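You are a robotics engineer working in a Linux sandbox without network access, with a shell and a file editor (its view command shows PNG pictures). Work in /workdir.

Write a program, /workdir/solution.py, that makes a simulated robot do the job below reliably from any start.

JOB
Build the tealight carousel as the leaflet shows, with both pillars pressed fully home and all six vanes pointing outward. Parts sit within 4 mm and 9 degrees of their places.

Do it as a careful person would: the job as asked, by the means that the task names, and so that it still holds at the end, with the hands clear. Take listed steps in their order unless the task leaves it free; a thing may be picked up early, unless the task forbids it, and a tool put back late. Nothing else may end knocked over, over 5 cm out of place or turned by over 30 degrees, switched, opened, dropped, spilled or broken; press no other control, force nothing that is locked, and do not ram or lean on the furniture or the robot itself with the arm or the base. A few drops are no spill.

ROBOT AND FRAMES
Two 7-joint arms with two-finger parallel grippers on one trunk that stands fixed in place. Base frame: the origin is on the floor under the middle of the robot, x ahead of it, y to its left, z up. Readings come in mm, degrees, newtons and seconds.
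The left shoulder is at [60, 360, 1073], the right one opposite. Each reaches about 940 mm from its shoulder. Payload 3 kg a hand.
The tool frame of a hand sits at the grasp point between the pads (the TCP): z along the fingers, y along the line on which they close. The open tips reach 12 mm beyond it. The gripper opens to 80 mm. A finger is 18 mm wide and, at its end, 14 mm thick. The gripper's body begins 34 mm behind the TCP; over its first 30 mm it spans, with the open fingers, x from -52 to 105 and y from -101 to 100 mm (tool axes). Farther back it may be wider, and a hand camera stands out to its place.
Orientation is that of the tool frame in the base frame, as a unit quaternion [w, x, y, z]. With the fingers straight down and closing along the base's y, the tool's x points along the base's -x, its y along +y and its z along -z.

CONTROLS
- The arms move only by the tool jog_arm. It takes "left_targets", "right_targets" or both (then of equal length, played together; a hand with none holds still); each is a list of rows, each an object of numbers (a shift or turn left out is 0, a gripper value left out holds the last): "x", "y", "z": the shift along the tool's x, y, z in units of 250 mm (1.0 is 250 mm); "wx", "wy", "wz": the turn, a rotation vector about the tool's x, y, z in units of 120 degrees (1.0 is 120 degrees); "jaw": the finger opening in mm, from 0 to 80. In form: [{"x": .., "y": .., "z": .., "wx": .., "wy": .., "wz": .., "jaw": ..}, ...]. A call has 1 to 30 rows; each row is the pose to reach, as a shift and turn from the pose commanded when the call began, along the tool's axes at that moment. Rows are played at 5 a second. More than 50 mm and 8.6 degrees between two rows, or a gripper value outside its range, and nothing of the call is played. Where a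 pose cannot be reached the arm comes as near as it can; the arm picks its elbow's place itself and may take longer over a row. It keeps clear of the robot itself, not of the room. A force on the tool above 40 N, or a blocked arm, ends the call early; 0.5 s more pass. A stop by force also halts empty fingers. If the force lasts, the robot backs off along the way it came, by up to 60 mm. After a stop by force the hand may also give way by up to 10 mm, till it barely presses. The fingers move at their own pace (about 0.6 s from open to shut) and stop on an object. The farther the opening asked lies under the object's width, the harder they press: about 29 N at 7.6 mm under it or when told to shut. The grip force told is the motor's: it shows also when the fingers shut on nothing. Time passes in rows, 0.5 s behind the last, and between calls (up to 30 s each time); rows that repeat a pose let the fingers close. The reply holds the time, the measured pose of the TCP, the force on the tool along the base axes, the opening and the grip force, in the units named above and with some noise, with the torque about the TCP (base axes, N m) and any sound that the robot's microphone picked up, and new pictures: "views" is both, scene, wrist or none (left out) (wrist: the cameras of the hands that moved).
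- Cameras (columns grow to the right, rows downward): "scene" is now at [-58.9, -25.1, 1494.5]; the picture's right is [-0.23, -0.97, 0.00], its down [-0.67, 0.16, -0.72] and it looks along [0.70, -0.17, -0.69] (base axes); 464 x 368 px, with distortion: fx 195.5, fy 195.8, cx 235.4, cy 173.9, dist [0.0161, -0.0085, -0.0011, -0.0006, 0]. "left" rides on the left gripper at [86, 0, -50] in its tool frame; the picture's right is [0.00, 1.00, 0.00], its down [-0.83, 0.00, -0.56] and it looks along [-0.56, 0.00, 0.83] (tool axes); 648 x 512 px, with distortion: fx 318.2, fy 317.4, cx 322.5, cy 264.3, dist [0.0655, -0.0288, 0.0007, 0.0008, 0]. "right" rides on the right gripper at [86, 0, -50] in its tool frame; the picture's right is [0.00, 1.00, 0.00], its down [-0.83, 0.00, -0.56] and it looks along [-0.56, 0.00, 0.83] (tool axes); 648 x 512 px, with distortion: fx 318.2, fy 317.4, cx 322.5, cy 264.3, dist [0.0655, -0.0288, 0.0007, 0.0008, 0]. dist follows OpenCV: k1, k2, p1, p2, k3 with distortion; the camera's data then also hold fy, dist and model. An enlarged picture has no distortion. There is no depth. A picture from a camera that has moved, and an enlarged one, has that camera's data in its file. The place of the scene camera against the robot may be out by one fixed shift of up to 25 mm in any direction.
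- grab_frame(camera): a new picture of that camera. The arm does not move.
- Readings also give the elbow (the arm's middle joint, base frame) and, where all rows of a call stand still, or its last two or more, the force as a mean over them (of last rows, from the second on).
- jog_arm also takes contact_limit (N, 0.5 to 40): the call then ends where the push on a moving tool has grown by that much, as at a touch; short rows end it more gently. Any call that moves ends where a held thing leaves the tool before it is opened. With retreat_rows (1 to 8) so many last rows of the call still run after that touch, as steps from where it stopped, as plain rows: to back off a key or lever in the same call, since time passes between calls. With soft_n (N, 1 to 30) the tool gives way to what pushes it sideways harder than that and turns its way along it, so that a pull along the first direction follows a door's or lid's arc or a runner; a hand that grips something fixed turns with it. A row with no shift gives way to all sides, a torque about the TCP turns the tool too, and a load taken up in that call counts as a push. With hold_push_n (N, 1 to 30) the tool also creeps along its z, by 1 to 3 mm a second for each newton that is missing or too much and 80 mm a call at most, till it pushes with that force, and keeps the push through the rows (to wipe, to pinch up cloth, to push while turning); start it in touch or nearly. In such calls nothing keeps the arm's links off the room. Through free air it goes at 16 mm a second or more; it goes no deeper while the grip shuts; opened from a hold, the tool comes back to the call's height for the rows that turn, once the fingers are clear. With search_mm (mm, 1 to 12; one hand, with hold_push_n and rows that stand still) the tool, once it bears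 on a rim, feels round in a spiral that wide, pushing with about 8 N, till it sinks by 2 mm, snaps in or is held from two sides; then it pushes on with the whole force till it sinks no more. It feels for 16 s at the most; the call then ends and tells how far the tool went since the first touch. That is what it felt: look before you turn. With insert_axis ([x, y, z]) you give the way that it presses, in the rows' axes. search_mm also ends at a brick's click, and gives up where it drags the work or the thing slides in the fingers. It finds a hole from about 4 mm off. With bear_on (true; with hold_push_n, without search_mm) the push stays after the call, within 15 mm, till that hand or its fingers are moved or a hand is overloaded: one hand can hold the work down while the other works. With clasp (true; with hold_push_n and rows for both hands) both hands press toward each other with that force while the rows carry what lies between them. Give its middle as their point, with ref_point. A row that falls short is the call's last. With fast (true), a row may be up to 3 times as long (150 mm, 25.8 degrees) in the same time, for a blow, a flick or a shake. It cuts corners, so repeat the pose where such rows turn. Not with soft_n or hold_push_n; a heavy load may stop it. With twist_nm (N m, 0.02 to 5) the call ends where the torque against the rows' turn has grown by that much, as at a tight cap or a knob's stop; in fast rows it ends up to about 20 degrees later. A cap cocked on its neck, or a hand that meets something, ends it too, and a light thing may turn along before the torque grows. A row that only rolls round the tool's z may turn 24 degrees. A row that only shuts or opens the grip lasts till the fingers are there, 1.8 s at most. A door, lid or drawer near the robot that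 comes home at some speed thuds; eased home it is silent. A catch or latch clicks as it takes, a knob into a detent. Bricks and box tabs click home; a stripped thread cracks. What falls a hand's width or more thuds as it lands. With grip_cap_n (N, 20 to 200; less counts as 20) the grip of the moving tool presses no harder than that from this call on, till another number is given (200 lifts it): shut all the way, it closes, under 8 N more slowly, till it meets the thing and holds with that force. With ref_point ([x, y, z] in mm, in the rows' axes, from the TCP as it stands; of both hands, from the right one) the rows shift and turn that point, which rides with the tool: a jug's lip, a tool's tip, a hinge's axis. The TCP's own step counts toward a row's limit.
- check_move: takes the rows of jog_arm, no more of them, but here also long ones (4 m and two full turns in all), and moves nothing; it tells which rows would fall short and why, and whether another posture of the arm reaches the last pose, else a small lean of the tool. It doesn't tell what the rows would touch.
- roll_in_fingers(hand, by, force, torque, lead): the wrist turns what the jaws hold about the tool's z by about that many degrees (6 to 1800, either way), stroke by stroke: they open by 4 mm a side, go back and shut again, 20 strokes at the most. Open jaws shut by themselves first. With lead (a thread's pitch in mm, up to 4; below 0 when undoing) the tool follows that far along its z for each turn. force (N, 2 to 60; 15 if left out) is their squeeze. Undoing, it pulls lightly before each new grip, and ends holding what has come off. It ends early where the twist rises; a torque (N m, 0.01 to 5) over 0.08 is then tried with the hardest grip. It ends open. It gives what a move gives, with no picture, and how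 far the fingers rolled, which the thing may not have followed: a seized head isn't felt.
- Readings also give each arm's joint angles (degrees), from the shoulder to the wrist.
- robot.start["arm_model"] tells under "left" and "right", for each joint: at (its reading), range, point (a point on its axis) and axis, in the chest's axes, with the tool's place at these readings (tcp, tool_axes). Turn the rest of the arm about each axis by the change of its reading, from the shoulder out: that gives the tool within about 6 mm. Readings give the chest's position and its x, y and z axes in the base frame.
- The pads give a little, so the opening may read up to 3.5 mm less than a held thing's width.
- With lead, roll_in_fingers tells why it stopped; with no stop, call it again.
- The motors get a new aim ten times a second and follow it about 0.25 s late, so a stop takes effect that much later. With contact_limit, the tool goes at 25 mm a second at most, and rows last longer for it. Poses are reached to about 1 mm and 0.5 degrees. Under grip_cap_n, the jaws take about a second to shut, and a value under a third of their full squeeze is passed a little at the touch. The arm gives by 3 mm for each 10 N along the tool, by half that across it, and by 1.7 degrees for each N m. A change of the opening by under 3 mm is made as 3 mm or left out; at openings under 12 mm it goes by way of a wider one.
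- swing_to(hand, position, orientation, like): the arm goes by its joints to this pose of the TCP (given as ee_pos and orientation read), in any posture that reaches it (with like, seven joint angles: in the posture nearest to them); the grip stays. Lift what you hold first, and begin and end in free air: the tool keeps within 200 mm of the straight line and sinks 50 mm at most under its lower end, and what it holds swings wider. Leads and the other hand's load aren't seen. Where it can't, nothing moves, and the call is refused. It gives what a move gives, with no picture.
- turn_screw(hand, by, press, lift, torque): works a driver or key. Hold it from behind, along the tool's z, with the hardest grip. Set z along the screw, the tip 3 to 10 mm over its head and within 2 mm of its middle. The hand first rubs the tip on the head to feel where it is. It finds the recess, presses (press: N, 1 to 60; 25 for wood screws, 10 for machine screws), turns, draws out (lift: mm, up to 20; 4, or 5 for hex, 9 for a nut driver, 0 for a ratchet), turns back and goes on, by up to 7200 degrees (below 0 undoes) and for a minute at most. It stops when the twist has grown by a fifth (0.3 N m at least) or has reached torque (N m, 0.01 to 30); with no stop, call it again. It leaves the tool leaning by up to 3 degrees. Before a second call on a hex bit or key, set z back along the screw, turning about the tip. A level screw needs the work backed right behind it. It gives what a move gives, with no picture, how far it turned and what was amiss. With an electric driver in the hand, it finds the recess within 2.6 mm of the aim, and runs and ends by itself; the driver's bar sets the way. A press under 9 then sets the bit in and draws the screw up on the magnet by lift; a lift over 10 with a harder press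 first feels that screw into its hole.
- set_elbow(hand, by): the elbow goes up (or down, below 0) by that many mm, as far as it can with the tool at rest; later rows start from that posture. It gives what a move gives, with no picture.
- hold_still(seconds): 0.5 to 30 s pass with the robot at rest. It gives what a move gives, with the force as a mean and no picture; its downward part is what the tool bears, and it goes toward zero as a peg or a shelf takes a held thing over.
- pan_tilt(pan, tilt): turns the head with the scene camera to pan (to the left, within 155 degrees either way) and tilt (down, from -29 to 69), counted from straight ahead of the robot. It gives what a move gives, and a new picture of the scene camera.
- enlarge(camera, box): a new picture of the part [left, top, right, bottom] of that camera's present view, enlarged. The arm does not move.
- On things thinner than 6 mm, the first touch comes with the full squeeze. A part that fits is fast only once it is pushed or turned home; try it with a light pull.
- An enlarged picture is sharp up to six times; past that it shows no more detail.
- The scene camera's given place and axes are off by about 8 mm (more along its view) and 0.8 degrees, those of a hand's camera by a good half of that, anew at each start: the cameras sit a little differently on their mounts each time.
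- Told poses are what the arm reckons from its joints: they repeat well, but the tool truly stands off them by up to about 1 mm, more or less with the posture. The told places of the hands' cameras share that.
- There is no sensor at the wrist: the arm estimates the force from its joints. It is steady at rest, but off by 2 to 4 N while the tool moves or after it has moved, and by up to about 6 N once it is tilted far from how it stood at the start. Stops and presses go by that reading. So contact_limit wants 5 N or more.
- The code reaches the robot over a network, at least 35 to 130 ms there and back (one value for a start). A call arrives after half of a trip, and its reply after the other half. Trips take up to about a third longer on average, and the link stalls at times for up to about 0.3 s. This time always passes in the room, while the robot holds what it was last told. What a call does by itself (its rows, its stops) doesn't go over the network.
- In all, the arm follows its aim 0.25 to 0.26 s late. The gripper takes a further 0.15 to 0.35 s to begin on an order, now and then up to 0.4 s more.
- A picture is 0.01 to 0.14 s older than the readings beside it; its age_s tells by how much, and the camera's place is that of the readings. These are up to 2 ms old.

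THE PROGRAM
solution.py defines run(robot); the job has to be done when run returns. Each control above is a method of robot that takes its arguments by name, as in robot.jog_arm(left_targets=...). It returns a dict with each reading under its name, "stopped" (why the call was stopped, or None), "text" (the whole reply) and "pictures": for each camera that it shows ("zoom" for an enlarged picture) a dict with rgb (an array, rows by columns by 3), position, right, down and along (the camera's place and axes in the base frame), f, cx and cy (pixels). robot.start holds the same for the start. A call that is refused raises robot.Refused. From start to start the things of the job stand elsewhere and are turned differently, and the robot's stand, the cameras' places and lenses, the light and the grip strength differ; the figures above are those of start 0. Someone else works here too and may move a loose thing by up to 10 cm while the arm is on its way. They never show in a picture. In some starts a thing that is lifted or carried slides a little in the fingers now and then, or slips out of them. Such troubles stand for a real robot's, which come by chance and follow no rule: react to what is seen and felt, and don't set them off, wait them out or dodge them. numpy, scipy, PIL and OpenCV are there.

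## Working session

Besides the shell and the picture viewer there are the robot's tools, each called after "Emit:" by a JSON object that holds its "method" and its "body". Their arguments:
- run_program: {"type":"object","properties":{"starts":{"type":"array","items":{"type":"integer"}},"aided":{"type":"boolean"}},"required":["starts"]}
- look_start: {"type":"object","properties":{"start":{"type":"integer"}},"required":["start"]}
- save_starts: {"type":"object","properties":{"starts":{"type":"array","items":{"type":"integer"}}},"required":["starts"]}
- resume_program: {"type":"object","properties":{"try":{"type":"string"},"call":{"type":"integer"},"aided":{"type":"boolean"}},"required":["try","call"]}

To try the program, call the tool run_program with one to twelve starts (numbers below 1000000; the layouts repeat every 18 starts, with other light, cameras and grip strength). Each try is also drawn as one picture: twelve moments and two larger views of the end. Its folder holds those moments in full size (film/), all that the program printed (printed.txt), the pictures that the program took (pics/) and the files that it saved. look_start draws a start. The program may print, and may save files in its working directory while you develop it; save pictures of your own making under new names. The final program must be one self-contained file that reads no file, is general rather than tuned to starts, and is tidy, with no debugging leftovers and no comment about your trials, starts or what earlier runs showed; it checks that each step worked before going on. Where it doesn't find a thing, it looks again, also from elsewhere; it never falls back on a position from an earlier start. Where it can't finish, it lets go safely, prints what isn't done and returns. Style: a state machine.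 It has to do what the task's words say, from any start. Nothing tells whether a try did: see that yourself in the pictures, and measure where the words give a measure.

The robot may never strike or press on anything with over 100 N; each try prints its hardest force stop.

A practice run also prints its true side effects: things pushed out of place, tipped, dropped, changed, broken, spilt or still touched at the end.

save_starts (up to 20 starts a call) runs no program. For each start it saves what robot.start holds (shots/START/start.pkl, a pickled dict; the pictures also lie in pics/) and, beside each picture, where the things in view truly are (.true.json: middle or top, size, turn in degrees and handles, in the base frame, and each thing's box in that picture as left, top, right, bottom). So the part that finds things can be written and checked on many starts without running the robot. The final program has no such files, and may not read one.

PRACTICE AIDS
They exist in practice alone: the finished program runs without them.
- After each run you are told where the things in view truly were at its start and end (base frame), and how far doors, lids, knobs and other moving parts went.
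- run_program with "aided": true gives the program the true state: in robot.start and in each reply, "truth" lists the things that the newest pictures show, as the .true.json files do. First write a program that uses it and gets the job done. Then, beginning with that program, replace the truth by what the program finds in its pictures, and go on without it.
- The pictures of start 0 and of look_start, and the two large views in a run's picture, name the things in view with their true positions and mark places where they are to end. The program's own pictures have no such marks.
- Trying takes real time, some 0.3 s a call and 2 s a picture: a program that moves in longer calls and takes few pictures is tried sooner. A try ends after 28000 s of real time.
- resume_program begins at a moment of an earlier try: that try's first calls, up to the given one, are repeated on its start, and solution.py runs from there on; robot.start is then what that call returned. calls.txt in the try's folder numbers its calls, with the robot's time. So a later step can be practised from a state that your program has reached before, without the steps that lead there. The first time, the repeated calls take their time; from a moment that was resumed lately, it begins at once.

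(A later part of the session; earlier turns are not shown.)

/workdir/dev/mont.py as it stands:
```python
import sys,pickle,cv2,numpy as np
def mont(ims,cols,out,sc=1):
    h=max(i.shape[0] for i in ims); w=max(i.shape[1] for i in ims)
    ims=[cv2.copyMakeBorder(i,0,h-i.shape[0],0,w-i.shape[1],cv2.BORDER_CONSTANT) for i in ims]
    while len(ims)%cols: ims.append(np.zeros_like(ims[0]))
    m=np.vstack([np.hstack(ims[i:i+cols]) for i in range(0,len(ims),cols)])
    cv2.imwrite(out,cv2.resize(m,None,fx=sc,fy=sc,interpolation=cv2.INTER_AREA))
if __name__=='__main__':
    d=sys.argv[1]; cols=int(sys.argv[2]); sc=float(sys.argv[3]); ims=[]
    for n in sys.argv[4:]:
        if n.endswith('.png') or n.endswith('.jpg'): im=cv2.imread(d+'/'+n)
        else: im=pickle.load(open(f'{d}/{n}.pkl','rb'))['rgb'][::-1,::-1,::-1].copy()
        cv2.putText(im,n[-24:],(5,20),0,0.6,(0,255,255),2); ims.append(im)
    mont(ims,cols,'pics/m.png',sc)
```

```bash
cd /workdir; cat src/e_arm.py src/f_cell.py
```

```text
# ---------------------------------------------------------------------------------------------------------------------
# Kinematics
# ---------------------------------------------------------------------------------------------------------------------

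JOINT_MARGIN = 6.0


def tube(start, end, radius):
    pose = shift(start) @ inverse(levelled(end - start))
    return lathe([(radius, 0), (radius, length(end - start))], corners=12, pose=pose)


class Arm:
    """One arm. A posture is an array of its seven joint angles."""

    def __init__(self, model, chest):
        self.axes, self.points = unit(np.array(model["axis"]) @ chest[:3, :3].T), carry(chest, model["point"])
        self.zero, self.tool = np.array(model["at"]), chest @ frame(*model["tool_axes"], model["tcp"])
        low, high = np.array(model["range"]).T
        self.low, self.high = low + JOINT_MARGIN, high - JOINT_MARGIN
        self.twists = np.zeros((7, 4, 4))
        self.twists[:, :3, :3] = np.cross(np.eye(3), self.axes[:, None])
        self.twists[:, :3, 3] = np.cross(self.points, self.axes)
        shoulder, _, upper, elbow, wrist = self.points[:5]
        inward, bend = self.axes[5] * -np.sign(shoulder[1]), self.axes[3]
        back = self.axes[4] * np.sign(self.axes[4] @ (elbow - wrist))
        self.shapes = {
            2: Shape("upper arm", [tube(shoulder, upper, 75), tube(elbow - 115 * bend, elbow + 115 * bend, 65)]),
            4: Shape("forearm", [tube(wrist + 400 * back, wrist + 170 * back, 66),
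                                 tube(wrist + 75 * inward + 240 * back, wrist + 75 * inward, 52),
                                 tube(wrist - 58 * inward, wrist + 135 * inward, 58)]),
            5: Shape("wrist", [tube(wrist, self.points[6] - 107 * self.tool[:3, 2], 58)])}
        self.easy = np.array([0, 20, 0, 90, 0, 70, (low[6] + high[6]) / 2])
        self.spread = np.array([120, 120, 50, 120, 110, 110, 220.0])
        samples = self.easy + RANDOM.uniform(-1, 1, (60000, 7)) * (70, 60, 50, 75, 150, 105, 160)
        samples = samples[(samples > self.low).all(1) & (samples < self.high).all(1)]
        tools = self.forward(samples)
        useful = (tools[:, 0, 3] > 350) & (np.abs(tools[:, 2, 3] - 930) < 280) & (tools[:, 2, 2] < 0.7)
        self.samples = samples[useful]
        self.index = cKDTree(self.features(tools[useful], self.strain(self.samples)))

    @staticmethod
    def features(tools, strain):
        return np.column_stack([origin(tools) / 250, tools[:, :3, 0], tools[:, :3, 2], 0.5 * np.sqrt(strain)])

    def strain(self, postures):
        """How awkward each posture is: about 0.3 for an easy one, and 1 more next to a joint's limit."""
        room = np.minimum(postures - self.low, self.high - postures)
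        return (np.square((postures - self.easy) / self.spread) + np.exp(-room / 8)).sum(-1)

    def links(self, postures):
        """How each link has moved from where the model tells it."""
        a = np.radians(postures - self.zero)[..., None, None]
        moves = HERE + np.sin(a) * self.twists + (1 - np.cos(a)) * (self.twists @ self.twists)
        for i in range(1, 7):
            moves[..., i, :, :] = moves[..., i - 1, :, :] @ moves[..., i, :, :]
        return moves

    def forward(self, postures):
        return self.links(postures)[..., 6, :, :] @ self.tool

    def joints(self, moves):
        return (moves[..., :3, :3] @ self.points[..., None])[..., 0] + origin(moves)

    def solids(self, postures):
        moves = self.links(postures)
        return joined([shape.solids.at(moves[..., link, :, :]) for link, shape in self.shapes.items()])

    def bodies(self, posture):
        moves = self.links(posture)
        return [Body(shape, moves[link]) for link, shape in self.shapes.items()]

    def solve(self, tools, postures=None, rounds=16):
        """Postures for the tool poses and whether they reach them: easy ones, or those next to the postures given."""
        ease = postures is None
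        if ease:
            postures = self.samples[self.index.query(self.features(tools, np.zeros(len(tools))), eps=0.3)[1]]
        weights = np.array([1, 1, 1, 5, 5, 5.0])
        for i in range(rounds):
            moves = self.links(postures)
            now = moves[:, 6] @ self.tool
            error = step_between(now, tools) * weights
            axes = (moves[..., :3, :3] @ self.axes[..., None])[..., 0]
            levers = np.radians(np.cross(axes, origin(now)[:, None] - self.joints(moves)))
            slopes = np.concatenate([levers, axes], axis=-1) * weights
            relief = np.zeros_like(postures)
            if ease and i < rounds - 4:
                push = np.exp((postures - self.high) / 8) - np.exp((self.low - postures) / 8)
                relief = np.clip(-1500 * (postures - self.easy) / self.spread ** 2 - 40 * push, -12, 12)
            wanted = error * (150 / np.maximum(length(error), 150))[:, None] - (relief[:, None] @ slopes)[:, 0]
            damped = slopes.swapaxes(1, 2) @ slopes + 0.1 * np.eye(6)
            step = relief + (slopes @ np.linalg.solve(damped, wanted[..., None]))[..., 0]
            postures = np.clip(postures + step * (25 / np.maximum(np.abs(step).max(1), 25))[:, None], self.low, self.high)
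        return postures, length(step_between(self.forward(postures), tools) * weights) < 1.0
# ---------------------------------------------------------------------------------------------------------------------
# The robot at its bench: readings, moves and pictures
# ---------------------------------------------------------------------------------------------------------------------

CAMERA_PLACE = np.array([86.0, 0, -50])
DOWNWARD = frame(-X, Y, -Z)
TRAVEL_GAP = 14.0


class Mishap(Exception):
    """A step didn't work out. The state machine takes stock and tries anew."""


def camera_turn(picture):
    return frame(picture["right"], picture["down"], picture["along"])


class Hand:
    """A gripper with its arm and its camera. While it has a load, grip is the tool's pose in the load's frame."""

    def __init__(self, name, start):
        self.name = name
        self.arm = Arm(start["arm_model"][name], frame(*start["chest axes"], start["chest position"]))
        self.lens = {key: value for key, value in start["pictures"][name].items() if key != "rgb"}
        self.frame_size = np.array(start["pictures"][name]["rgb"].shape[1::-1])
        self.mount = inverse(self.arm.tool) @ camera_turn(self.lens)
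        self.mount[:3, 3] = CAMERA_PLACE
        self.mount_error, self.cast = HERE, np.zeros(2)
        self.load = self.grip = None
        self.read(start)

    def read(self, reply):
        w, x, y, z = reply[f"{self.name}_orientation"]
        self.tool = frame(*Rotation.from_quat([x, y, z, w]).as_matrix().T, reply[f"{self.name}_ee_pos"])
        self.posture, self.force = np.array(reply[f"{self.name}_joint angles"]), np.array(reply[f"{self.name}_ft_force"])
        self.opening = reply[f"{self.name}_width"]
        if self.load:
            self.load.pose = self.tool @ inverse(self.grip)

    def take(self, load):
        """Notes that the hand holds the load where that now is."""
        self.load, self.grip = load, inverse(load.pose) @ self.tool

    @property
    def camera(self):
        return self.tool @ self.mount @ self.mount_error

    def bodies(self, camera=True):
        return [Body(hand_shape(round(self.opening), camera), self.tool)] + self.arm.bodies(self.posture)

    def solids(self, postures, openings=None):
        """The arm, the hand and, unless openings are given, the present load, in each posture."""
        tools = self.arm.forward(postures)
        groups = [hand_solids(tools, self.opening if openings is None else openings), self.arm.solids(postures)]
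        if self.load and openings is None:
            groups.append(self.load.shape.solids.at(tools @ inverse(self.grip)))
        return joined(groups)

    def window(self, points):
        """The box of the camera's picture that holds the points."""
        local = carry(inverse(self.camera), points)
        plane = np.clip(local[:, :2] / np.maximum(local[:, 2:], 10), -1.1, 1.1)
        plane *= 1 + np.polyval([self.lens["dist"][1], self.lens["dist"][0], 0], np.square(plane).sum(1))[:, None]
        pixels = np.clip(plane * self.lens["f"] + (self.lens["cx"], self.lens["cy"]), 0, self.frame_size)
        size = self.frame_size * np.clip(((np.ptp(pixels, axis=0) + 16) / self.frame_size).max(), 1 / 6, 1)
        low = np.clip((pixels.min(0) + pixels.max(0) - size) / 2, 0, self.frame_size - size)
        return np.concatenate([low, low + size]).astype(int).tolist()


class Cell:
    """The robot, and what it knows of the things around it."""

    def __init__(self, robot):
        self.robot = robot
        self.left, self.right = self.hands = Hand("left", robot.start), Hand("right", robot.start)
        self.fixtures, self.parts, self.top, self.settled = [], [], None, False

    def other(self, hand):
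        return self.left if hand is self.right else self.right

    def scene(self, *but):
        return [body for body in self.fixtures + self.parts if body not in but]

    def at_rest(self, *but):
        """What stands or lies on the bench."""
        return self.scene(self.left.load, self.right.load, *but)

    def call(self, control, **arguments):
        try:
            reply = getattr(self.robot, control)(**arguments)
        except self.robot.Refused as refusal:
            raise Mishap(f"{control} was refused: {refusal}") from None
        self.settled = control == "hold_still"
        for hand in self.hands:
            hand.read(reply)
        for hand in self.hands:
            if hand.load and hand.opening < 0.6:
                raise Mishap(f"the {hand.load.shape.name} has slipped out of the {hand.name} hand")
        return reply

    def settle(self):
        if not self.settled:
            self.call("hold_still", seconds=0.5)

    def set_jaws(self, hand, opening):
        for _ in range(2):
            self.call("jog_arm", **{f"{hand.name}_targets": [{"jaw": float(opening)}] * 4})
            if hand.opening > opening - 1.5 and (opening == 0 or hand.opening < opening + 3.5):
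                break

    def slide(self, hand, goal, stride=20.0, **guards):
        """Moves the tool straight to the goal, by the stride in each row. Returns why it stopped short, if it did."""
        step = step_between(HERE, inverse(hand.tool) @ goal)
        count = min(int(max(length(step[:3]) / stride, length(step[3:]) / 7)) + 1, 29)
        rows = np.outer([*range(1, count + 1), count], step / count / np.repeat([250, 120], 3))
        rows = [dict(zip(("x", "y", "z", "wx", "wy", "wz"), row)) for row in rows.tolist()]
        return self.call("jog_arm", **{f"{hand.name}_targets": rows}, **guards)["stopped"]

    def slide_freely(self, hand, goal, stride=20.0, **guards):
        stopped = self.slide(hand, goal, stride, **guards)
        if stopped or length(origin(goal) - origin(hand.tool)) > 6:
            raise Mishap(f"the {hand.name} hand was held up: {stopped}")

    def travel(self, hand, posture):
        """Swings the arm into the posture, around all that is known."""
        for stop in self.way(hand, posture):
            tool = hand.arm.forward(stop)
            orientation = np.roll(Rotation.from_matrix(tool[:3, :3]).as_quat(), 1)
            reply = self.call("swing_to", hand=hand.name, position=origin(tool).tolist(),
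                              orientation=orientation.tolist(), like=stop.tolist())
            if reply["stopped"] or length(origin(tool) - origin(hand.tool)) > 5:
                raise Mishap(f"the {hand.name} arm was held up: {reply['stopped']}")

    def way(self, hand, goal):
        """The postures of a short way to the goal that keeps the travel gap, or what gap its ends have."""
        arm, other = hand.arm, self.other(hand)
        others = joined([body.solids for body in self.at_rest()] + [other.solids(other.posture)])
        start = arm.solve(hand.tool[None], hand.posture[None])[0][0]
        if np.abs(goal - start).max() < 0.2:
            return []
        needed = clearances(hand.solids(np.array([start, goal])), others, TRAVEL_GAP).min(0) - 1.5
        detours = []
        for end in start, goal:
            tool = arm.forward(end)
            offsets = [50 * Z, 110 * Z - 20 * X, 190 * Z - 60 * X, -70 * tool[:3, 2], 60 * Z - 150 * X]
            postures, reached = arm.solve(shift(offsets) @ tool, np.tile(end, (len(offsets), 1)))
            detours.append([end, *postures[reached]])
        high = origin(arm.forward((start + goal) / 2)) * (0, 1, 0) + RANDOM.uniform((450, -150, 1000), (680, 150, 1200), (12, 3))
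        between = start + (goal - start) * RANDOM.uniform(0.2, 0.8, (12, 1))
        tools = arm.forward(between)
        tools[:, :3, 3] = high
        postures, reached = arm.solve(tools, between)
        middles = [None, *postures[reached]]

        @functools.cache
        def passable(a, b):
            postures = np.linspace(a, b, int(self.effort(a, b) / 2.5) + 3)
            points = origin(arm.forward(postures))
            straying = length(np.cross(points - points[0], unit(points[-1] - points[0] + 1e-6))).max()
            return (straying < 170 and points[:, 2].min() > points[[0, -1], 2].min() - 40
                    and (clearances(hand.solids(postures), others, TRAVEL_GAP) >= needed).all())

        ways = [list(dict.fromkeys(tuple(stop) for stop in (start, a, middle, b, goal) if stop is not None))
                for a, middle, b in itertools.product(detours[0], middles, detours[1])]
        for stops in sorted(ways, key=lambda way: sum(self.effort(*leg) + 12 for leg in itertools.pairwise(way))):
            if all(passable(*leg) for leg in itertools.pairwise(stops)):
                return np.array(stops[1:])
        raise Mishap(f"no free way for the {hand.name} arm")

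    @staticmethod
    def effort(a, b):
        return length(np.subtract(a, b) * (2, 2, 1.5, 1.5, 0.8, 0.8, 0.5))

    def look(self, hand, points=None):
        """A picture from the hand's camera, enlarged to these points if any are given."""
        self.settle()
        box_ = [0, 0, *hand.frame_size.tolist()] if points is None else hand.window(points)
        picture = self.robot.enlarge(camera=hand.name, box=box_)["pictures"]["zoom"]
        # The picture's axes tell the tool's orientation more finely than the readings do.
        hand.tool[:3, :3] = camera_turn(picture)[:3, :3] @ hand.mount[:3, :3].T
        if hand.load:
            hand.load.pose = hand.tool @ inverse(hand.grip)
        return View(picture, hand.camera, hand.name, hand.cast, hand.bodies(False)[:1] + self.other(hand).bodies())
```

```bash
cd /workdir; cat src/g_planner.py; cat dev/lib.py; cat dev/t8.py
```

```text
# ---------------------------------------------------------------------------------------------------------------------
# Planning: grasps, and the way of a part from where it lies to its seat
# ---------------------------------------------------------------------------------------------------------------------

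PLAY, BACK_OFF, LIFT = 12.0, 55.0, 40.0
STOP_COST, SWAP_COST = 2.5, 3.5


class Grasps:
    """The ways to hold a shape: tool poses in its frame, each of which stands for its copies turned by the spins."""

    def __init__(self, shape, spins, *fans):
        poses, widths, costs = (np.concatenate(column) for column in zip(*fans))
        hands = hand_solids(poses, widths + 2)
        beyond_pads = [1, 2, *range(4, len(hands.halves))]
        hands = Solids(hands.poses[:, beyond_pads], hands.halves[beyond_pads], hands.roundings[beyond_pads])
        fits = clearances(hands, shape.solids).min(1) > 2
        self.shape, self.spins = shape, spins
        self.poses, self.widths, self.costs = poses[fits], widths[fits], costs[fits]

    def every(self, spins):
        return (spins @ self.poses[:, None]).reshape(-1, 4, 4)

    def beside(self, grip, width, spins):
        """The cost of each grasp in each spin for a second hand, while the first holds the shape by the grip."""
        tools = self.every(spins)
        costs = np.full(len(tools), np.inf)
        apart = angle(tools[:, :3, 2], grip[:3, 2])
        keep = apart > 65
        hands = hand_solids(tools[keep], np.repeat(self.widths, len(spins))[keep] + PLAY)
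        gaps = clearances(hands, hand_solids(grip, width + PLAY), 20.0)
        costs[keep] = crowding(gaps - 4, 0) + np.square((apart[keep] - 115) / 60)
        return costs.reshape(len(self.poses), -1)

    def swaps(self):
        spins = self.spins[::max(1, len(self.spins) // 8)]
        return np.array([self.beside(grip, width, spins).min(1) for grip, width in zip(self.poses, self.widths)])

    def on_table(self, grips, widths, rest):
        """The cost of each grip while the shape lies in this rest on an empty table."""
        tools = rest @ grips
        table = Solids(shift([(0, 0, -50.0)]), np.array([[999, 999, 50.0]]), np.zeros(1))
        lean = angle(tools[:, :3, 2], -Z)
        return np.where(lean < 50, crowding(clearances(hand_solids(tools, widths + PLAY), table), 1.5) + lean / 90, np.inf)


def fan(point, closing, ahead, width, pitches, cost=0.0, depth=3.5):
    """Grasps with the pads' point at this depth on the given point, pitched about the line on which they close."""
    upright = frame(np.cross(closing, ahead), closing, ahead, point)
    poses = (upright @ about(Y, np.array(pitches, float)) @ shift(-depth * Z))[:, None] @ about(Z, np.array([0, 180.0]))
    poses = poses.reshape(-1, 4, 4)
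    return poses, np.full(len(poses), float(width)), np.full(len(poses), cost)


def round_fan(height, width, pitches, cost=0.0, depth=3.5):
    return fan(height * Z, Y, -Z, width, pitches, cost, depth)


def stem_fan(x, roll, pitches, cost):
    _, across, up = about(X, roll)[:3, :3].T
    width = 6.5 * abs(across[1]) + 12.8 * abs(across[2])
    return fan((x, 0, 6.4) + up, across, -up, width, pitches, cost, 6.5)


ALL_ROUND = about(Z, np.arange(0, 360, 15.0))
GRASPS = {grasps.shape: grasps for grasps in (
    Grasps(TEALIGHT, ALL_ROUND,
           round_fan(12, 38, (0, 10, 20, 30), 0.2, 8), round_fan(13.5, 38, (20, 30, 40), 0.5, 8),
           round_fan(8.5, 38, range(0, 46, 15), 0, 6), round_fan(6, 38, range(75, 181, 15), 0.3, 7)),
    Grasps(TURNTABLE, ALL_ROUND,
           round_fan(192, 5.6, range(0, 91, 15)), round_fan(150, 5.6, range(45, 121, 25), 0.3),
           round_fan(100, 14, range(45, 121, 25), 0.3)),
    Grasps(TREE, ALL_ROUND,
           round_fan(34, 21, range(0, 91, 10), 0, 7), round_fan(18.5, 26.8, range(30, 121, 15), 0.1, 6)),
    Grasps(PILLAR, ALL_ROUND,
           round_fan(124, 19, range(0, 91, 15)), round_fan(95, 16, range(45, 121, 25), 0.4),
           round_fan(45, 16, range(60, 121, 30), 0.6)),
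    Grasps(BEAM, np.concatenate([about(Z, np.array([0, 180.0])) @ flip for flip in (HERE, shift(BEAM_TOP * Z) @ about(X, 180.0))]),
           fan((37, 0, 7.5), Y, -Z, 21.6, range(-20, 21, 10), 0, 7.5), fan((30, 0, 7.5), Y, -Z, 21.6, (-10, 0, 10), 0.1, 7.5),
           fan((45, 0, 7.5), Y, -Z, 21.6, (-10, 0, 10), 0.2, 7.5), fan((37, 2, 5), Z, -Y, 10, (-20, 0, 20), 0.3, 6),
           fan((-37, 2, 5), Z, -Y, 10, (-20, 0, 20), 0.3, 6)),
    Grasps(FINIAL, ALL_ROUND, round_fan(9.5, 18, range(0, 46, 10), 0, 6), round_fan(8.5, 18, range(55, 136, 20), 0.2, 7.5)),
    Grasps(HUB, ALL_ROUND, round_fan(26, 16, range(0, 41, 10), 0, 5), round_fan(9, 58, range(0, 181, 20), 0.5, 6)),
    Grasps(VANE, HERE[None],
           *(stem_fan(x, 0.0, range(-45, 46, 15), cost) for x, cost in ((5, 0.1), (12, 0), (19, 0.3))),
           *(stem_fan(14, roll, (-30, -15, 0, 15, 30), cost) for roll, cost in ((14.0, 0.8), (180.0, 0.2), (194.0, 0.8))),
           *(fan((17, 0.5 * side, 6.4), Z, -side * Y, 12.8, range(-45, 46, 15), 0.1, 7.5) for side in (1, -1)),
           *(fan(carry(BLADE, (x, 0, 0))[0], BLADE[:3, 2], -X, 1.8, pitches, 0.5)
             for x, pitches in ((72, range(-90, 91, 15)), (56, (-90, -75, -60, 60, 75, 90))))))}


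def crowding(gaps, least):
    """A cost for small gaps; it is infinite under the least one."""
    return np.where(gaps < least, np.inf, np.exp(-gaps / 2.5)).sum(-1)


Reach = namedtuple("Reach", "cost index posture")
Pick = namedtuple("Pick", "cost hand part grip width posture")
Move = namedtuple("Move", "cost pose posture")
Swap = namedtuple("Swap", "cost grip width giver taker")


def backed(tools, by=BACK_OFF):
    return tools @ shift(-by * Z)


def raised(poses, by=LIFT):
    return shift(by * Z) @ poses


class Planner:
    def __init__(self, cell):
        self.cell, self.failures = cell, []

    def reach(self, hand, tools, widths, but=(), lift=LIFT):
        """The cost of working at each tool pose, with its ways in and out, and the arm's postures there."""
        postures, usable = np.zeros((len(tools), 7)), np.zeros(len(tools), bool)
        near = length(backed(tools, 207)[:, :3, 3] - hand.arm.points[0]) < 830
        near &= origin(backed(tools, 100))[:, 2] > self.cell.top + 20
        postures[near], usable[near] = hand.arm.solve(tools[near])
        costs = np.where(usable, 0.6 * hand.arm.strain(postures), np.inf)
        bodies = self.cell.at_rest(*but)
        others = joined([body.solids for body in bodies])
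        least = np.concatenate([[-2.5 if body.may_be_brushed else 1.0] * len(body.shape.lumps) for body in bodies])
        gaps = np.full((len(tools), len(least)), np.inf)
        ways = [tools, backed(tools, 18), backed(tools, BACK_OFF), raised(tools, lift / 2), raised(tools, lift)]
        for i, way in enumerate(ways):
            k = np.flatnonzero(np.isfinite(costs))
            movers = hand_solids(way[k], widths[k] + PLAY)
            if i % 2 == 0:
                moved, reached = hand.arm.solve(way[k], postures[k], 6 if i else 0)
                costs[k[~reached]] = np.inf
                movers = joined([movers, hand.arm.solids(moved)])
            gaps[k] = np.minimum(gaps[k], clearances(movers, others, 12.0) - (0, 0, 4, 0, 2)[i])
            costs[(gaps < least).any(1)] = np.inf
        return costs + crowding(gaps, least), postures

    def seat_costs(self, hand, goals, grips, widths, lift, but=()):
        """For each grip and goal pose of the part, the cost of setting it there and the arm's posture."""
        tools = (goals @ grips[:, None]).reshape(-1, 4, 4)
        costs, postures = self.reach(hand, tools, np.repeat(widths, len(goals)), but, lift)
        costs += np.where(widths < 3, 6, 0).repeat(len(goals)) + angle(tools[:, :3, 2], -Z) / 90
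        return costs.reshape(len(grips), -1), postures.reshape(len(grips), -1, 7)

    def outlook(self, shape, goal, lift, swapping, but=()):
        """For each hand and grasp, the cost of the rest of the way to the goal; and the same for each rest on the table."""
        grasps, cell = GRASPS[shape], self.cell
        direct = {hand: self.seat_costs(hand, goal @ grasps.spins, grasps.poses, grasps.widths, lift, but)[0].min(1)
                  for hand in cell.hands}
        rests = self.rests(shape)
        tables = np.array([grasps.on_table(grasps.every(grasps.spins), np.repeat(grasps.widths, len(grasps.spins)), rest)
                           .reshape(len(grasps.poses), -1).min(1) for rest in rests]).reshape(len(rests), len(grasps.poses))
        held = dict(direct)
        for _ in range(4):
            lying = (tables + grasps.costs + np.minimum(*held.values())).min(1)
            for hand in cell.hands:
                options = [direct[hand], STOP_COST + (tables + lying[:, None]).min(0, initial=np.inf)]
                if swapping:
                    options.append(SWAP_COST + (grasps.swaps + grasps.costs + held[cell.other(hand)]).min(1))
                held[hand] = np.min(options, 0)
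        return held, lying

    @staticmethod
    def rests(shape):
        """The poses in which the shape can be put down without rolling off or toppling."""
        return [] if shape is TURNTABLE else shape.usual

    def pick(self, part, held, hands):
        """The best way to pick the part up with one of the hands."""
        grasps, picks = GRASPS[part.shape], []
        grips, widths = grasps.every(grasps.spins), np.repeat(grasps.widths, len(grasps.spins))
        for hand in hands:
            costs = np.repeat(grasps.costs + held[hand], len(grasps.spins))
            tools = part.pose @ grips
            for failed in self.failures:
                costs += 3 * np.exp(-np.square(step_between(failed, tools) / 25).sum(1))
            k = np.flatnonzero(np.isfinite(costs) & (tools[:, 2, 2] < 0.1))
            if len(k):
                reaching, postures = self.reach(hand, tools[k], widths[k], [part])
                costs = costs[k] + reaching + angle(tools[k, :3, 2], -Z) / 90
                best = costs.argmin()
                picks.append(Pick(costs[best], hand, part, grips[k[best]], widths[k[best]], postures[best]))
        return min(picks, key=lambda pick: pick.cost, default=Pick(np.inf, *[None] * 5))

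    def seating(self, hand, goals, penalties, lift):
        """The best of the goal poses for the hand's load."""
        costs, postures = self.seat_costs(hand, goals, hand.grip[None], np.array([hand.opening]), lift)
        best = (costs[0] + penalties).argmin()
        return Move(costs[0, best] + penalties[best], goals[best], postures[0, best])

    def stop(self, hand, lying, count=1500):
        """The best place to put the hand's load down on the table, within both arms' reach."""
        cell, shape = self.cell, hand.load.shape
        rests = self.rests(shape)
        if not rests:
            return Move(np.inf, None, None)
        which = RANDOM.integers(len(rests), size=count)
        spots = RANDOM.uniform((-205, -320, 0), (0, 110, 0), (count, 3)) + origin(cell.fixtures[0].pose)
        poses = shift(spots) @ about(Z, RANDOM.uniform(0, 360, count)) @ np.array(rests)[which]
        others = joined([body.solids for body in cell.at_rest() if body.shape is not BENCH])
        gaps = clearances(shape.solids.at(poses), others, 90.0)
        tall = carry(others.poses, np.zeros(3))[:, 0, 2] > cell.top + 45
        costs = STOP_COST + lying[which] + np.exp(-gaps / np.where(tall, 40, 15)).sum(1)
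        costs += np.maximum(length(spots - cell.right.arm.points[0]) - 760, 0) / 25
        k = np.argsort(np.where(gaps.min(1) > 8, costs, np.inf))[:min(400, (gaps.min(1) > 8).sum())]
        tools = poses[k] @ hand.grip
        reaching, postures = self.reach(hand, tools, np.full(len(k), hand.opening))
        costs = costs[k] + reaching + angle(tools[:, :3, 2], -Z) / 90
        return Move(costs.min(), poses[k[costs.argmin()]], postures[costs.argmin()])

    def swap(self, giver, held, count=2500):
        """The best way to pass the giver's load to the other hand."""
        cell, grasps = self.cell, GRASPS[giver.load.shape]
        taker = cell.other(giver)
        costs = (grasps.beside(giver.grip, giver.opening, grasps.spins) + (grasps.costs + held[taker])[:, None]).ravel()
        grips, widths = grasps.every(grasps.spins), np.repeat(grasps.widths, len(grasps.spins))
        tools = Rotation.random(4 * count, RANDOM).as_matrix()
        tools = tools[(tools[:, 2, 2] < 0.3) & (tools[:, 1, 2] * giver.arm.points[0, 1] < 60)][:count]
        spots = RANDOM.uniform((-185, -110, 130), (-70, 90, 290), (len(tools), 3)) + origin(cell.fixtures[0].pose)
        tools, turns = shift(spots), tools
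        tools[:, :3, :3] = turns
        postures, reached = giver.arm.solve(tools)
        strains = giver.arm.strain(postures) + (spots[:, 2] - cell.top) / 300
        k = np.flatnonzero(reached & (strains < 2.2))
        others = joined([body.solids for body in cell.at_rest()])
        k = k[clearances(giver.solids(postures[k]), others, 25.0).min(1) >= 25]
        tools, postures, strains = tools[k], postures[k], strains[k]
        best = Swap(np.inf, *[None] * 4)
        for i in np.argsort(costs)[:12]:
            if SWAP_COST + costs[i] < best.cost:
                goals = tools @ inverse(giver.grip) @ grips[i]
                taking, reached = taker.arm.solve(goals)
                totals = np.where(reached, 0.6 * (strains + taker.arm.strain(taking)), np.inf)
                k = np.argsort(totals)[:40]
                waiting, reached = taker.arm.solve(backed(goals[k]), taking[k])
                leaving, left = giver.arm.solve(backed(tools[k]), postures[k])
                movers = joined([taker.solids(at, widths[i] + PLAY) for at in (taking[k], waiting)]
                                + [giver.solids(leaving, giver.opening + PLAY)])
                gaps = np.min([clearances(movers, others, 25.0).min(1),
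                               clearances(taker.arm.solids(taking[k]), giver.solids(postures[k]), 25.0).min(1),
                               clearances(giver.arm.solids(postures[k]), taker.solids(taking[k]), 25.0).min(1)], 0)
                totals = np.where(reached & left & (gaps >= 25), SWAP_COST + costs[i] + totals[k], np.inf)
                j = totals.argmin()
                best = min(best, Swap(totals[j], grips[i], widths[i], postures[k[j]], waiting[j]), key=lambda s: s.cost)
        return best

    def vantage(self, hand, points, subjects=(), unlike=(), keep_clear=(), distance=200.0, count=500):
        """A posture from which the hand's camera sees the points well, and from another side than the eyes unlike."""
        cell, other, centre = self.cell, self.cell.other(hand), points.mean(0)
        distances = distance * RANDOM.uniform(1, 1.8, count)
        sights = about(Z, RANDOM.uniform(-150, 150, count)) @ about(Y, RANDOM.uniform(12, 80, count))
        rolls = RANDOM.uniform(-40, 40, count) + RANDOM.choice([0, 0, 180], count)
        cameras = (shift(centre) @ sights @ frame(Y, Z, X) @ shift(np.outer(-distances, Z)) @ about(Z, rolls)
                   @ about(X, RANDOM.uniform(-18, 0, count)))
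        postures, reached = hand.arm.solve(cameras @ inverse(hand.mount))
        postures = np.concatenate([hand.posture[None], postures[reached]])
        hands = [other.solids(posture) for posture in (other.posture, *keep_clear)]
        others = joined([body.solids for body in cell.at_rest()] + hands)
        usable = clearances(hand.solids(postures), others, 30.0).min(1) >= 30
        usable[0] = not keep_clear or clearances(hand.solids(postures[:1]), joined(hands), 30.0).min() >= 25
        postures, stays = postures[usable], np.flatnonzero(usable) == 0
        cameras = hand.arm.forward(postures) @ hand.mount
        eyes = origin(cameras)
        costs = length(eyes - centre) / 250 + 0.3 * hand.arm.strain(postures) - 0.3 * stays
        for eye in unlike:
            costs += 1.5 * np.square(unit(eyes - centre) @ unit(eye - centre))
        screens = [body.solids for body in cell.at_rest(*subjects)] + [other.solids(other.posture, other.opening)]
        for point in points:
            local = carry(inverse(cameras), point)[:, 0]
            away = local[:, :2] / np.maximum(local[:, 2:], 1)
            outside = (np.abs(away[:, 0]) > 0.85) | (away[:, 1] < -0.7) | (away[:, 1] > 0.35)
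            rays = shift(point) @ inverse(levelled(eyes - point)) @ shift(6 * Z)
            ray = Solids(shift([(0, 0, distance / 2)]), np.array([[0.5, 0.5, distance / 2]]), np.zeros(1))
            hidden = clearances(ray.at(rays), joined(screens), 1.0).min(1) < 0
            costs += np.where(outside, 6, 4 * hidden) / len(points)
        if not len(costs):
            raise Mishap(f"the {hand.name} camera can't get a view")
        return postures[costs.argmin()]
import glob,pickle,sys,time,json
for _f in sorted(glob.glob('/workdir/src/*.py')): exec(compile(open(_f).read(),_f,'exec'))
np.set_printoptions(precision=2,suppress=True,linewidth=170)
sys.path.insert(0,'/workdir/dev')
from mont import mont
def load(n): return pickle.load(open('/workdir/'+n+'.pkl','rb'))
CAMP=np.array([86.,0,-50]); CAMR=Rotation.from_matrix(np.array([[0,1,0],[-0.828,0,-0.5607],[-0.5607,0,0.828]]).T).as_matrix()
DX0={'right':np.array([4.049, 2.329, -7.294, -0.255, -0.121, -0.647]),'left':np.array([3.978, 2.259, -5.319, 0.317, -0.181, 0.733])}
def mkview(p,dx=None):
    if isinstance(p,str): p=load(p)
    e,E=p['ee']; pose=frame(p['right'],p['down'],p['along'],e+E@CAMP)
    if dx is not None: pose=pose@(nudged(HERE,dx[p['hand']]) if dx[p['hand']].ndim==1 else dx[p['hand']])
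    if 'dist' in p:
        K=np.array([[p['f'],0,p['cx']],[0,p['fy'],p['cy']],[0,0,1]]); N=K.copy(); N[1,1]=N[0,0]
        m=cv2.initUndistortRectifyMap(K,np.array(p['dist']),None,N,(648,512),cv2.CV_32FC1)
        p=dict(p,rgb=cv2.remap(p['rgb'],*m,cv2.INTER_CUBIC,borderMode=cv2.BORDER_REPLICATE))
    v=View(p,pose,p['hand'],np.array([0,0.1])); v.tool=frame(*E.T,e); v.raw=p; return v
def overlay(view,bodies,scene=(),sc=1.0,crop=None,label=''):
    keep=view.pose; view.pose=getattr(view,'fitted',keep)
    im=np.clip(view.rgb[...,::-1]*1.25,0,255).astype('u1'); im=cv2.resize(im,None,fx=sc,fy=sc,interpolation=cv2.INTER_CUBIC); allp=[]
    for b in bodies:
        pts,_,_=outline(b,view,scene,400)
        if len(pts)==0: continue
        u=(view.project(carry(b.pose,pts))[0]+0.5)*sc-0.5; allp.append(u)
        for x,y in u: cv2.circle(im,(int(x*16),int(y*16)),10,(255,255,0),-1,cv2.LINE_AA,4)
    view.pose=keep
    if crop and allp:
        u=np.concatenate(allp); lo=np.maximum(u.min(0)-crop,0).astype(int); hi=(u.max(0)+crop).astype(int); im=im[lo[1]:hi[1],lo[0]:hi[0]]
    im=im[::-1,::-1].copy(); cv2.putText(im,label,(4,16),0,0.5,(0,255,255),1); return im
def residuals(b,views,scene=(),reach=1.0):
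    """per sample: local point, outward normal, signed distance of the found edge outside the model"""
    out=[]
    for v in views:
        keep=v.pose; v.pose=getattr(v,'fitted',keep)
        pts,n,c=outline(b,v,scene,600)
        if len(pts)>5:
            w=carry(b.pose,pts); pl,s=edge_candidates(v,w,n@b.pose[:3,:3].T,b.shape.colours[c],reach)
            e=-(pl*((w-origin(v.pose))@v.pose[:3,:3])[:,None]).sum(-1); k=(s/(1+(e/reach*2)**2)).argmax(1); r=np.arange(len(k))
            out.append(np.c_[pts,n,e[r,k],s[r,k]])
        v.pose=keep
    return np.concatenate(out)
FREE=(5,5,5,10,10,10); FLAT=(8,8,0.01,0.01,0.01,10)
def truth(s):
    seen={}
    for f in glob.glob(f'/workdir/shots/{s}/pics/*.true.json'):
        for t in json.load(open(f))['things']: seen[(t['name'],tuple(t['centre']))]=t
    return list(seen.values())
UP={'carousel base':BASE,'cross beam':BEAM,'finial':FINIAL,'fir tree':TREE,'rotor hub':HUB,'scented tealight':TEALIGHT}
def survey(s,m=None):
    vs=[mkview(f'surv/{s}/s{i}',m) for i in range(9)]
    for v in vs: v.pads=Body(OPEN_PADS,v.tool); v.blockers=[Body(hand_shape(80,False),v.tool)]
    return vs
def setcast(vs):
    P=np.array(list(itertools.product(np.arange(570,900,8.),np.arange(-500,50,8.),[740.])))
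    for v in vs: u,_=v.project(P); v.c=chroma(sample(v.rgb,u[None])[0][v.shows(u)])
    for h in('left','right'):
        c=np.median(np.concatenate([v.c for v in vs if v.hand==h]),0)
        for v in vs:
            if v.hand==h: v.cast=c
    return vs
def wire(view,bodies,sc=1.0):
    im=np.clip(view.rgb[...,::-1]*1.2,0,255).astype('u1'); im=cv2.resize(im,None,fx=sc,fy=sc,interpolation=cv2.INTER_CUBIC)
    for b in bodies:
        for l in b.shape.lumps:
            for e in l.edges:
                P=carry(b.pose,np.linspace(e[0],e[1],max(2,int(length(e[0]-e[1])/3)))); u,d=view.project(P)
                for x,y in u[(d>30)&view.shows(u)]: cv2.circle(im,(int((x+.5)*sc),int((y+.5)*sc)),0,(255,0,255),-1)
    return im[::-1,::-1].copy()
exec(open('/workdir/dev/lib.py').read())
cal=pickle.load(open('dev/cal18.pkl','rb'))
NAME={v:k for k,v in UP.items()}; NAME.update({VANE:'vane',TURNTABLE:'turntable'})
ims=[]
for s in map(int,sys.argv[1:]):
    vs=setcast(survey(s,cal[s][0])); T=truth(s); t0=time.time()
    vs=[vs[i] for i in(0,1,2,3,5,6,7)]
    known=[]; dy=50*(s in(5,12,15)); log=[]; out=[]
    for S,n in [(RACKS,1),(BASE,1),(BEAM,1),(PILLAR,2),(TURNTABLE,1),(HUB,1),(TEALIGHT,4),(FINIAL,2),(TREE,2),(VANE,6)]:
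        for i in range(n):
            f=search(S,vs,known,np.array([[530,-650+dy],[980,175+dy]]),740)
            b=Body(S,f.pose); known.append(b); out.append((S.name,f.pose))
            if S is RACKS: print(origin(b.pose),heading(b.pose),end=" "); known.append(Body(SURROUNDINGS,shift(origin(b.pose))))
            c=[t for t in T if t['name']==NAME.get(S)]; e=min([length(b.centre-t['centre']) for t in c]+[999])
            if e>2.5 or f.doubt or f.colour<0.7 or f.edges<0.65: log.append('%s%s t%d c%.2f e%.2f%s%s'%(S.name[:6],b.centre.round().astype(int).tolist() if e>3 else '',angle(b.pose[:3,2],Z),f.colour,f.edges,' d%.0f'%e if e<20 else '',' ?' if f.doubt else ''))
    print(s,round(time.time()-t0),' | '.join(log).replace(', ',','),flush=True)
    pickle.dump(out,open(f'dev/lay{s}.pkl','wb'))
    ims+=[overlay(vs[i],known,known) for i in(0,2,5)]
mont(ims,3,'pics/m.png',1)
```

```bash
cd /workdir; export OMP_NUM_THREADS=1 OPENBLAS_NUM_THREADS=1; sed -i 's/^    ims+=.*$//; s/^mont(ims.*$//' dev/t8.py; (python3 dev/t8.py 1 2 3 4 5 6 7 8 > dev/t8a.log 2>&1 &) ; python3 dev/t8.py 10 11 12 13 14 15 16 17 0 > dev/t8b.log 2>&1; sleep 3; cut -c1-420 dev/t8a.log dev/t8b.log
```

```text
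[794.46 -25.65 739.83] -0.05566515769881872 1 15 racks[760,-120,756] t0 c0.48 e0.82 | base t0 c0.61 e0.89 d2 | beam t0 c0.55 e0.95 d1 | pillar[690,-26,830] t0 c0.62 e0.85 | pillar[750,-26,830] t0 c0.59 e0.83 | turnta t28 c0.41 e0.95 d2 | finial t0 c0.70 e0.97 d1 | tree t0 c0.47 e0.91 d1 | tree t0 c0.44 e0.90 d1 | vane[925,-408,746] t28 c0.89 e0.86 | vane[827,-454,763] t3 c0.78 e0.87
[794.75 -25.04 739.79] 0.024534407694639437 2 17 racks[760,-120,756] t0 c0.52 e0.85 | base t0 c0.61 e0.88 d0 | beam t0 c0.61 e0.89 d1 | pillar[750,-25,830] t0 c0.62 e0.82 | pillar[690,-25,830] t0 c0.59 e0.84 | turnta t28 c0.09 e0.93 d1 | tealig t0 c0.86 e0.63 d1 | tree t0 c0.43 e0.94 d0 | tree t0 c0.44 e0.90 d0 | vane[828,-454,763] t3 c0.79 e0.89 | vane[888,-455,762] t3 c0.78 e0.44
[795.47 -24.63 740.13] 0.07178856264234375 3 16 racks[761,-119,756] t0 c0.49 e0.84 | base t0 c0.61 e0.88 d1 | beam t0 c0.67 e0.97 d1 | pillar[691,-25,830] t0 c0.69 e0.85 | pillar[751,-25,830] t0 c0.65 e0.84 | turnta t28 c0.33 e0.96 d1 | tree t0 c0.44 e0.90 d1 | tree t0 c0.39 e0.85 d0 | vane[829,-453,763] t3 c0.80 e0.89 | vane[896,-559,751] t84 c0.70 e0.65
[795.47 -24.2  740.25] -0.006108638987292154 4 18 racks[761,-119,756] t0 c0.49 e0.83 | base t0 c0.54 e0.87 d1 | beam t0 c0.53 e0.81 d1 | pillar[690,-24,830] t0 c0.64 e0.84 | pillar[750,-24,830] t0 c0.62 e0.81 | turnta t29 c0.07 e0.93 d1 | tealig t0 c0.86 e0.65 d1 | tealig t0 c0.85 e0.62 d1 | tealig t0 c0.61 e0.67 d1 | tree t0 c0.47 e0.92 d1 | tree t0 c0.40 e0.94 d2 | vane[829,-453,763] t3 c0.82 e0.87 | vane[881,-453,
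[801.86  25.14 739.43] 0.31123450091247745 5 17 racks[768,-70,756] t0 c0.35 e0.62 | base t0 c0.65 e0.85 d1 | beam t0 c0.31 e0.82 d1 | pillar[690,25,830] t0 c0.59 e0.83 | pillar[750,25,829] t0 c0.60 e0.84 | turnta t0 c0.34 e0.94 d2 | tealig t1 c0.66 e0.63 d1 | finial t1 c0.58 e0.97 d1 | tree t0 c0.48 e0.91 d1 | tree t0 c0.44 e0.90 d0 | vane[828,-404,763] t3 c0.83 e0.86 | vane[898,-495,750] t84 c0.63 e0.59
[795.04 -26.11 740.18] -0.0827716754626153 6 16 racks[760,-121,757] t0 c0.44 e0.83 | base t0 c0.62 e0.88 d1 | beam t0 c0.62 e0.97 d0 | pillar[690,-26,830] t0 c0.67 e0.84 | pillar[750,-26,830] t0 c0.60 e0.85 | turnta t28 c0.28 e0.95 d1 | finial t0 c0.44 e0.94 d1 | tree t0 c0.39 e0.91 d1 | tree t0 c0.31 e0.88 d1 | vane[821,-574,750] t83 c0.86 e0.93 | vane[888,-455,762] t3 c0.75 e0.45
[803.66 -25.02 739.72] 0.04057608647750602 7 15 racks[769,-120,756] t0 c0.38 e0.65 | base t0 c0.63 e0.90 d0 | beam t0 c0.65 e0.97 d1 | pillar[690,-25,830] t0 c0.67 e0.84 | pillar[750,-25,830] t0 c0.62 e0.87 | turnta t0 c0.39 e0.95 d2 | tree t0 c0.50 e0.94 d0 | tree t0 c0.43 e0.91 d0 | vane[829,-454,763] t3 c0.80 e0.86 | vane[896,-560,749] t84 c0.85 e0.87 | vane t84 c0.28 e0.60 d1
[795.15 -24.89 739.97] 0.022111445968733105 8 15 racks[761,-120,756] t0 c0.34 e0.73 | base t0 c0.62 e0.86 d1 | beam t0 c0.62 e0.87 d1 | pillar[690,-25,830] t0 c0.64 e0.82 | pillar[750,-25,830] t0 c0.60 e0.85 | turnta t0 c0.41 e0.95 d1 | tealig t1 c0.89 e0.64 d0 | tealig t1 c0.88 e0.60 d0 | tealig t1 c0.84 e0.65 d1 | tealig t0 c0.60 e0.64 d0 | finial t0 c0.46 e0.94 d0 | tree t0 c0.50 e0.92 d1 | tree t0 c0.40 e0.92 d0 
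[794.89 -24.94 739.97] -0.03577679109899931 10 14 racks[760,-120,756] t0 c0.51 e0.87 | base t0 c0.61 e0.88 d1 | beam t0 c0.67 e0.95 d1 | pillar[690,-25,830] t0 c0.64 e0.86 | pillar[750,-25,830] t0 c0.60 e0.87 | turnta t0 c0.64 e0.94 d1 | tealig t0 c0.76 e0.65 d0 | tree t0 c0.39 e0.92 d0 | tree t0 c0.39 e0.92 d0 | vane[923,-553,749] t83 c0.80 e0.75 | vane t82 c0.55 e0.76 d1 | vane[824,-527,750] t84 c0.47 e0.60
[794.98 -25.36 740.17] -0.003795086869843524 11 16 racks[760,-120,757] t0 c0.30 e0.77 | base t0 c0.59 e0.87 d1 | beam t0 c0.64 e0.96 d0 | pillar[690,-26,830] t0 c0.62 e0.82 | pillar[750,-26,830] t0 c0.57 e0.85 | turnta t0 c0.28 e0.93 d1 | tealig t1 c0.90 e0.64 d1 | tealig t0 c0.77 e0.62 d1 | finial t0 c0.67 e0.99 d1 | tree t0 c0.47 e0.93 d1 | tree t0 c0.47 e0.91 d0 | vane[828,-454,763] t3 c0.80 e0.88 | vane[888,-455,
[795.55  24.9  740.32] -0.00959506671526519 12 17 racks[761,-70,757] t0 c0.47 e0.84 | base t0 c0.62 e0.87 d1 | beam t0 c0.59 e0.90 d1 | pillar[751,25,830] t0 c0.61 e0.83 | pillar[691,25,830] t0 c0.62 e0.81 | turnta t29 c0.28 e0.95 d1 | tealig t0 c0.87 e0.64 d1 | finial t1 c0.69 e0.87 d0 | tree t0 c0.51 e0.94 d1 | tree t0 c0.36 e0.90 d1 | vane[881,-404,763] t3 c0.80 e0.81 | vane[798,-456,750] t83 c0.84 e0.72
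[795.14 -24.38 740.  ] 0.058270791598703374 13 16 racks[761,-119,756] t0 c0.49 e0.86 | base t0 c0.64 e0.88 d1 | beam t0 c0.67 e0.93 d2 | pillar[690,-25,830] t0 c0.62 e0.85 | pillar[750,-25,830] t0 c0.52 e0.85 | turnta t0 c0.35 e0.93 d0 | finial t0 c0.59 e0.93 d2 | finial t0 c0.59 e0.98 d1 | tree t0 c0.40 e0.90 d1 | tree t0 c0.37 e0.90 d1 | vane[934,-558,749] t84 c0.82 e0.88 | vane[829,-453,762] t3 c0.80 e0.88
[802.35 -25.28 739.65] -0.0669477728374942 14 17 racks[768,-120,756] t0 c0.35 e0.67 | base t0 c0.62 e0.89 d1 | beam t0 c0.67 e0.97 d1 | pillar[690,-25,830] t0 c0.64 e0.85 | pillar[750,-25,830] t0 c0.62 e0.86 | turnta t0 c0.39 e0.95 d2 | tree t0 c0.52 e0.92 d0 | tree t0 c0.46 e0.91 d1 | vane[675,-554,749] t82 c0.85 e0.82 | vane[880,-454,763] t3 c0.79 e0.87 | vane t84 c0.57 e0.68 d0
[801.65  25.08 740.29] 0.06426329565758088 15 15 racks[767,-70,757] t0 c0.48 e0.77 | base t0 c0.55 e0.90 d1 | beam t0 c0.49 e0.90 d1 | pillar[750,25,830] t0 c0.61 e0.81 | pillar[690,25,830] t0 c0.60 e0.81 | turnta t0 c0.27 e0.92 d0 | tealig t0 c0.88 e0.62 d0 | finial t1 c0.46 e0.94 d1 | tree t0 c0.45 e0.92 d1 | tree t0 c0.41 e0.86 d1 | vane[881,-403,763] t3 c0.73 e0.86 | vane t83 c0.68 e0.87 d0 | vane[781,-424,750] t
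[795.02 -24.8  739.83] -0.034403335380238625 16 13 racks[760,-120,756] t0 c0.31 e0.77 | base t0 c0.66 e0.86 d1 | pillar[690,-25,830] t0 c0.65 e0.86 | pillar[750,-25,830] t0 c0.64 e0.85 | turnta t0 c0.51 e0.94 d1 | tree t0 c0.44 e0.94 d1 | tree t0 c0.36 e0.91 d0 | vane[803,-564,750] t83 c0.85 e0.80 | vane[917,-516,750] t84 c0.73 e0.58
[795.17 -25.41 739.94] -0.01916176406924822 17 17 racks[760,-120,756] t0 c0.57 e0.85 | base t0 c0.61 e0.89 d0 | beam t0 c0.52 e0.96 d1 | pillar[690,-25,830] t0 c0.65 e0.85 | pillar[750,-25,830] t0 c0.62 e0.84 | turnta t0 c0.27 e0.92 d1 | tree t0 c0.46 e0.89 d1 | tree t0 c0.48 e0.92 d0 | vane[828,-454,763] t3 c0.80 e0.90 | vane t84 c0.70 e0.82 d1 | vane[888,-455,763] t3 c0.77 e0.47
[794.19 -25.75 740.  ] -0.014116932846938693 0 16 racks[760,-120,756] t0 c0.46 e0.84 | base t0 c0.59 e0.86 d1 | beam t0 c0.54 e0.94 d1 | pillar[690,-26,830] t0 c0.63 e0.82 | pillar[750,-26,830] t0 c0.58 e0.83 | turnta t28 c0.20 e0.95 d1 | tealig t0 c0.73 e0.64 d1 | finial t0 c0.45 e0.93 d1 | tree t0 c0.40 e0.91 d1 | tree t0 c0.36 e0.93 d0 | vane[827,-454,763] t3 c0.79 e0.86 | vane[877,-538,750] t84 c0.50 e0.49
```

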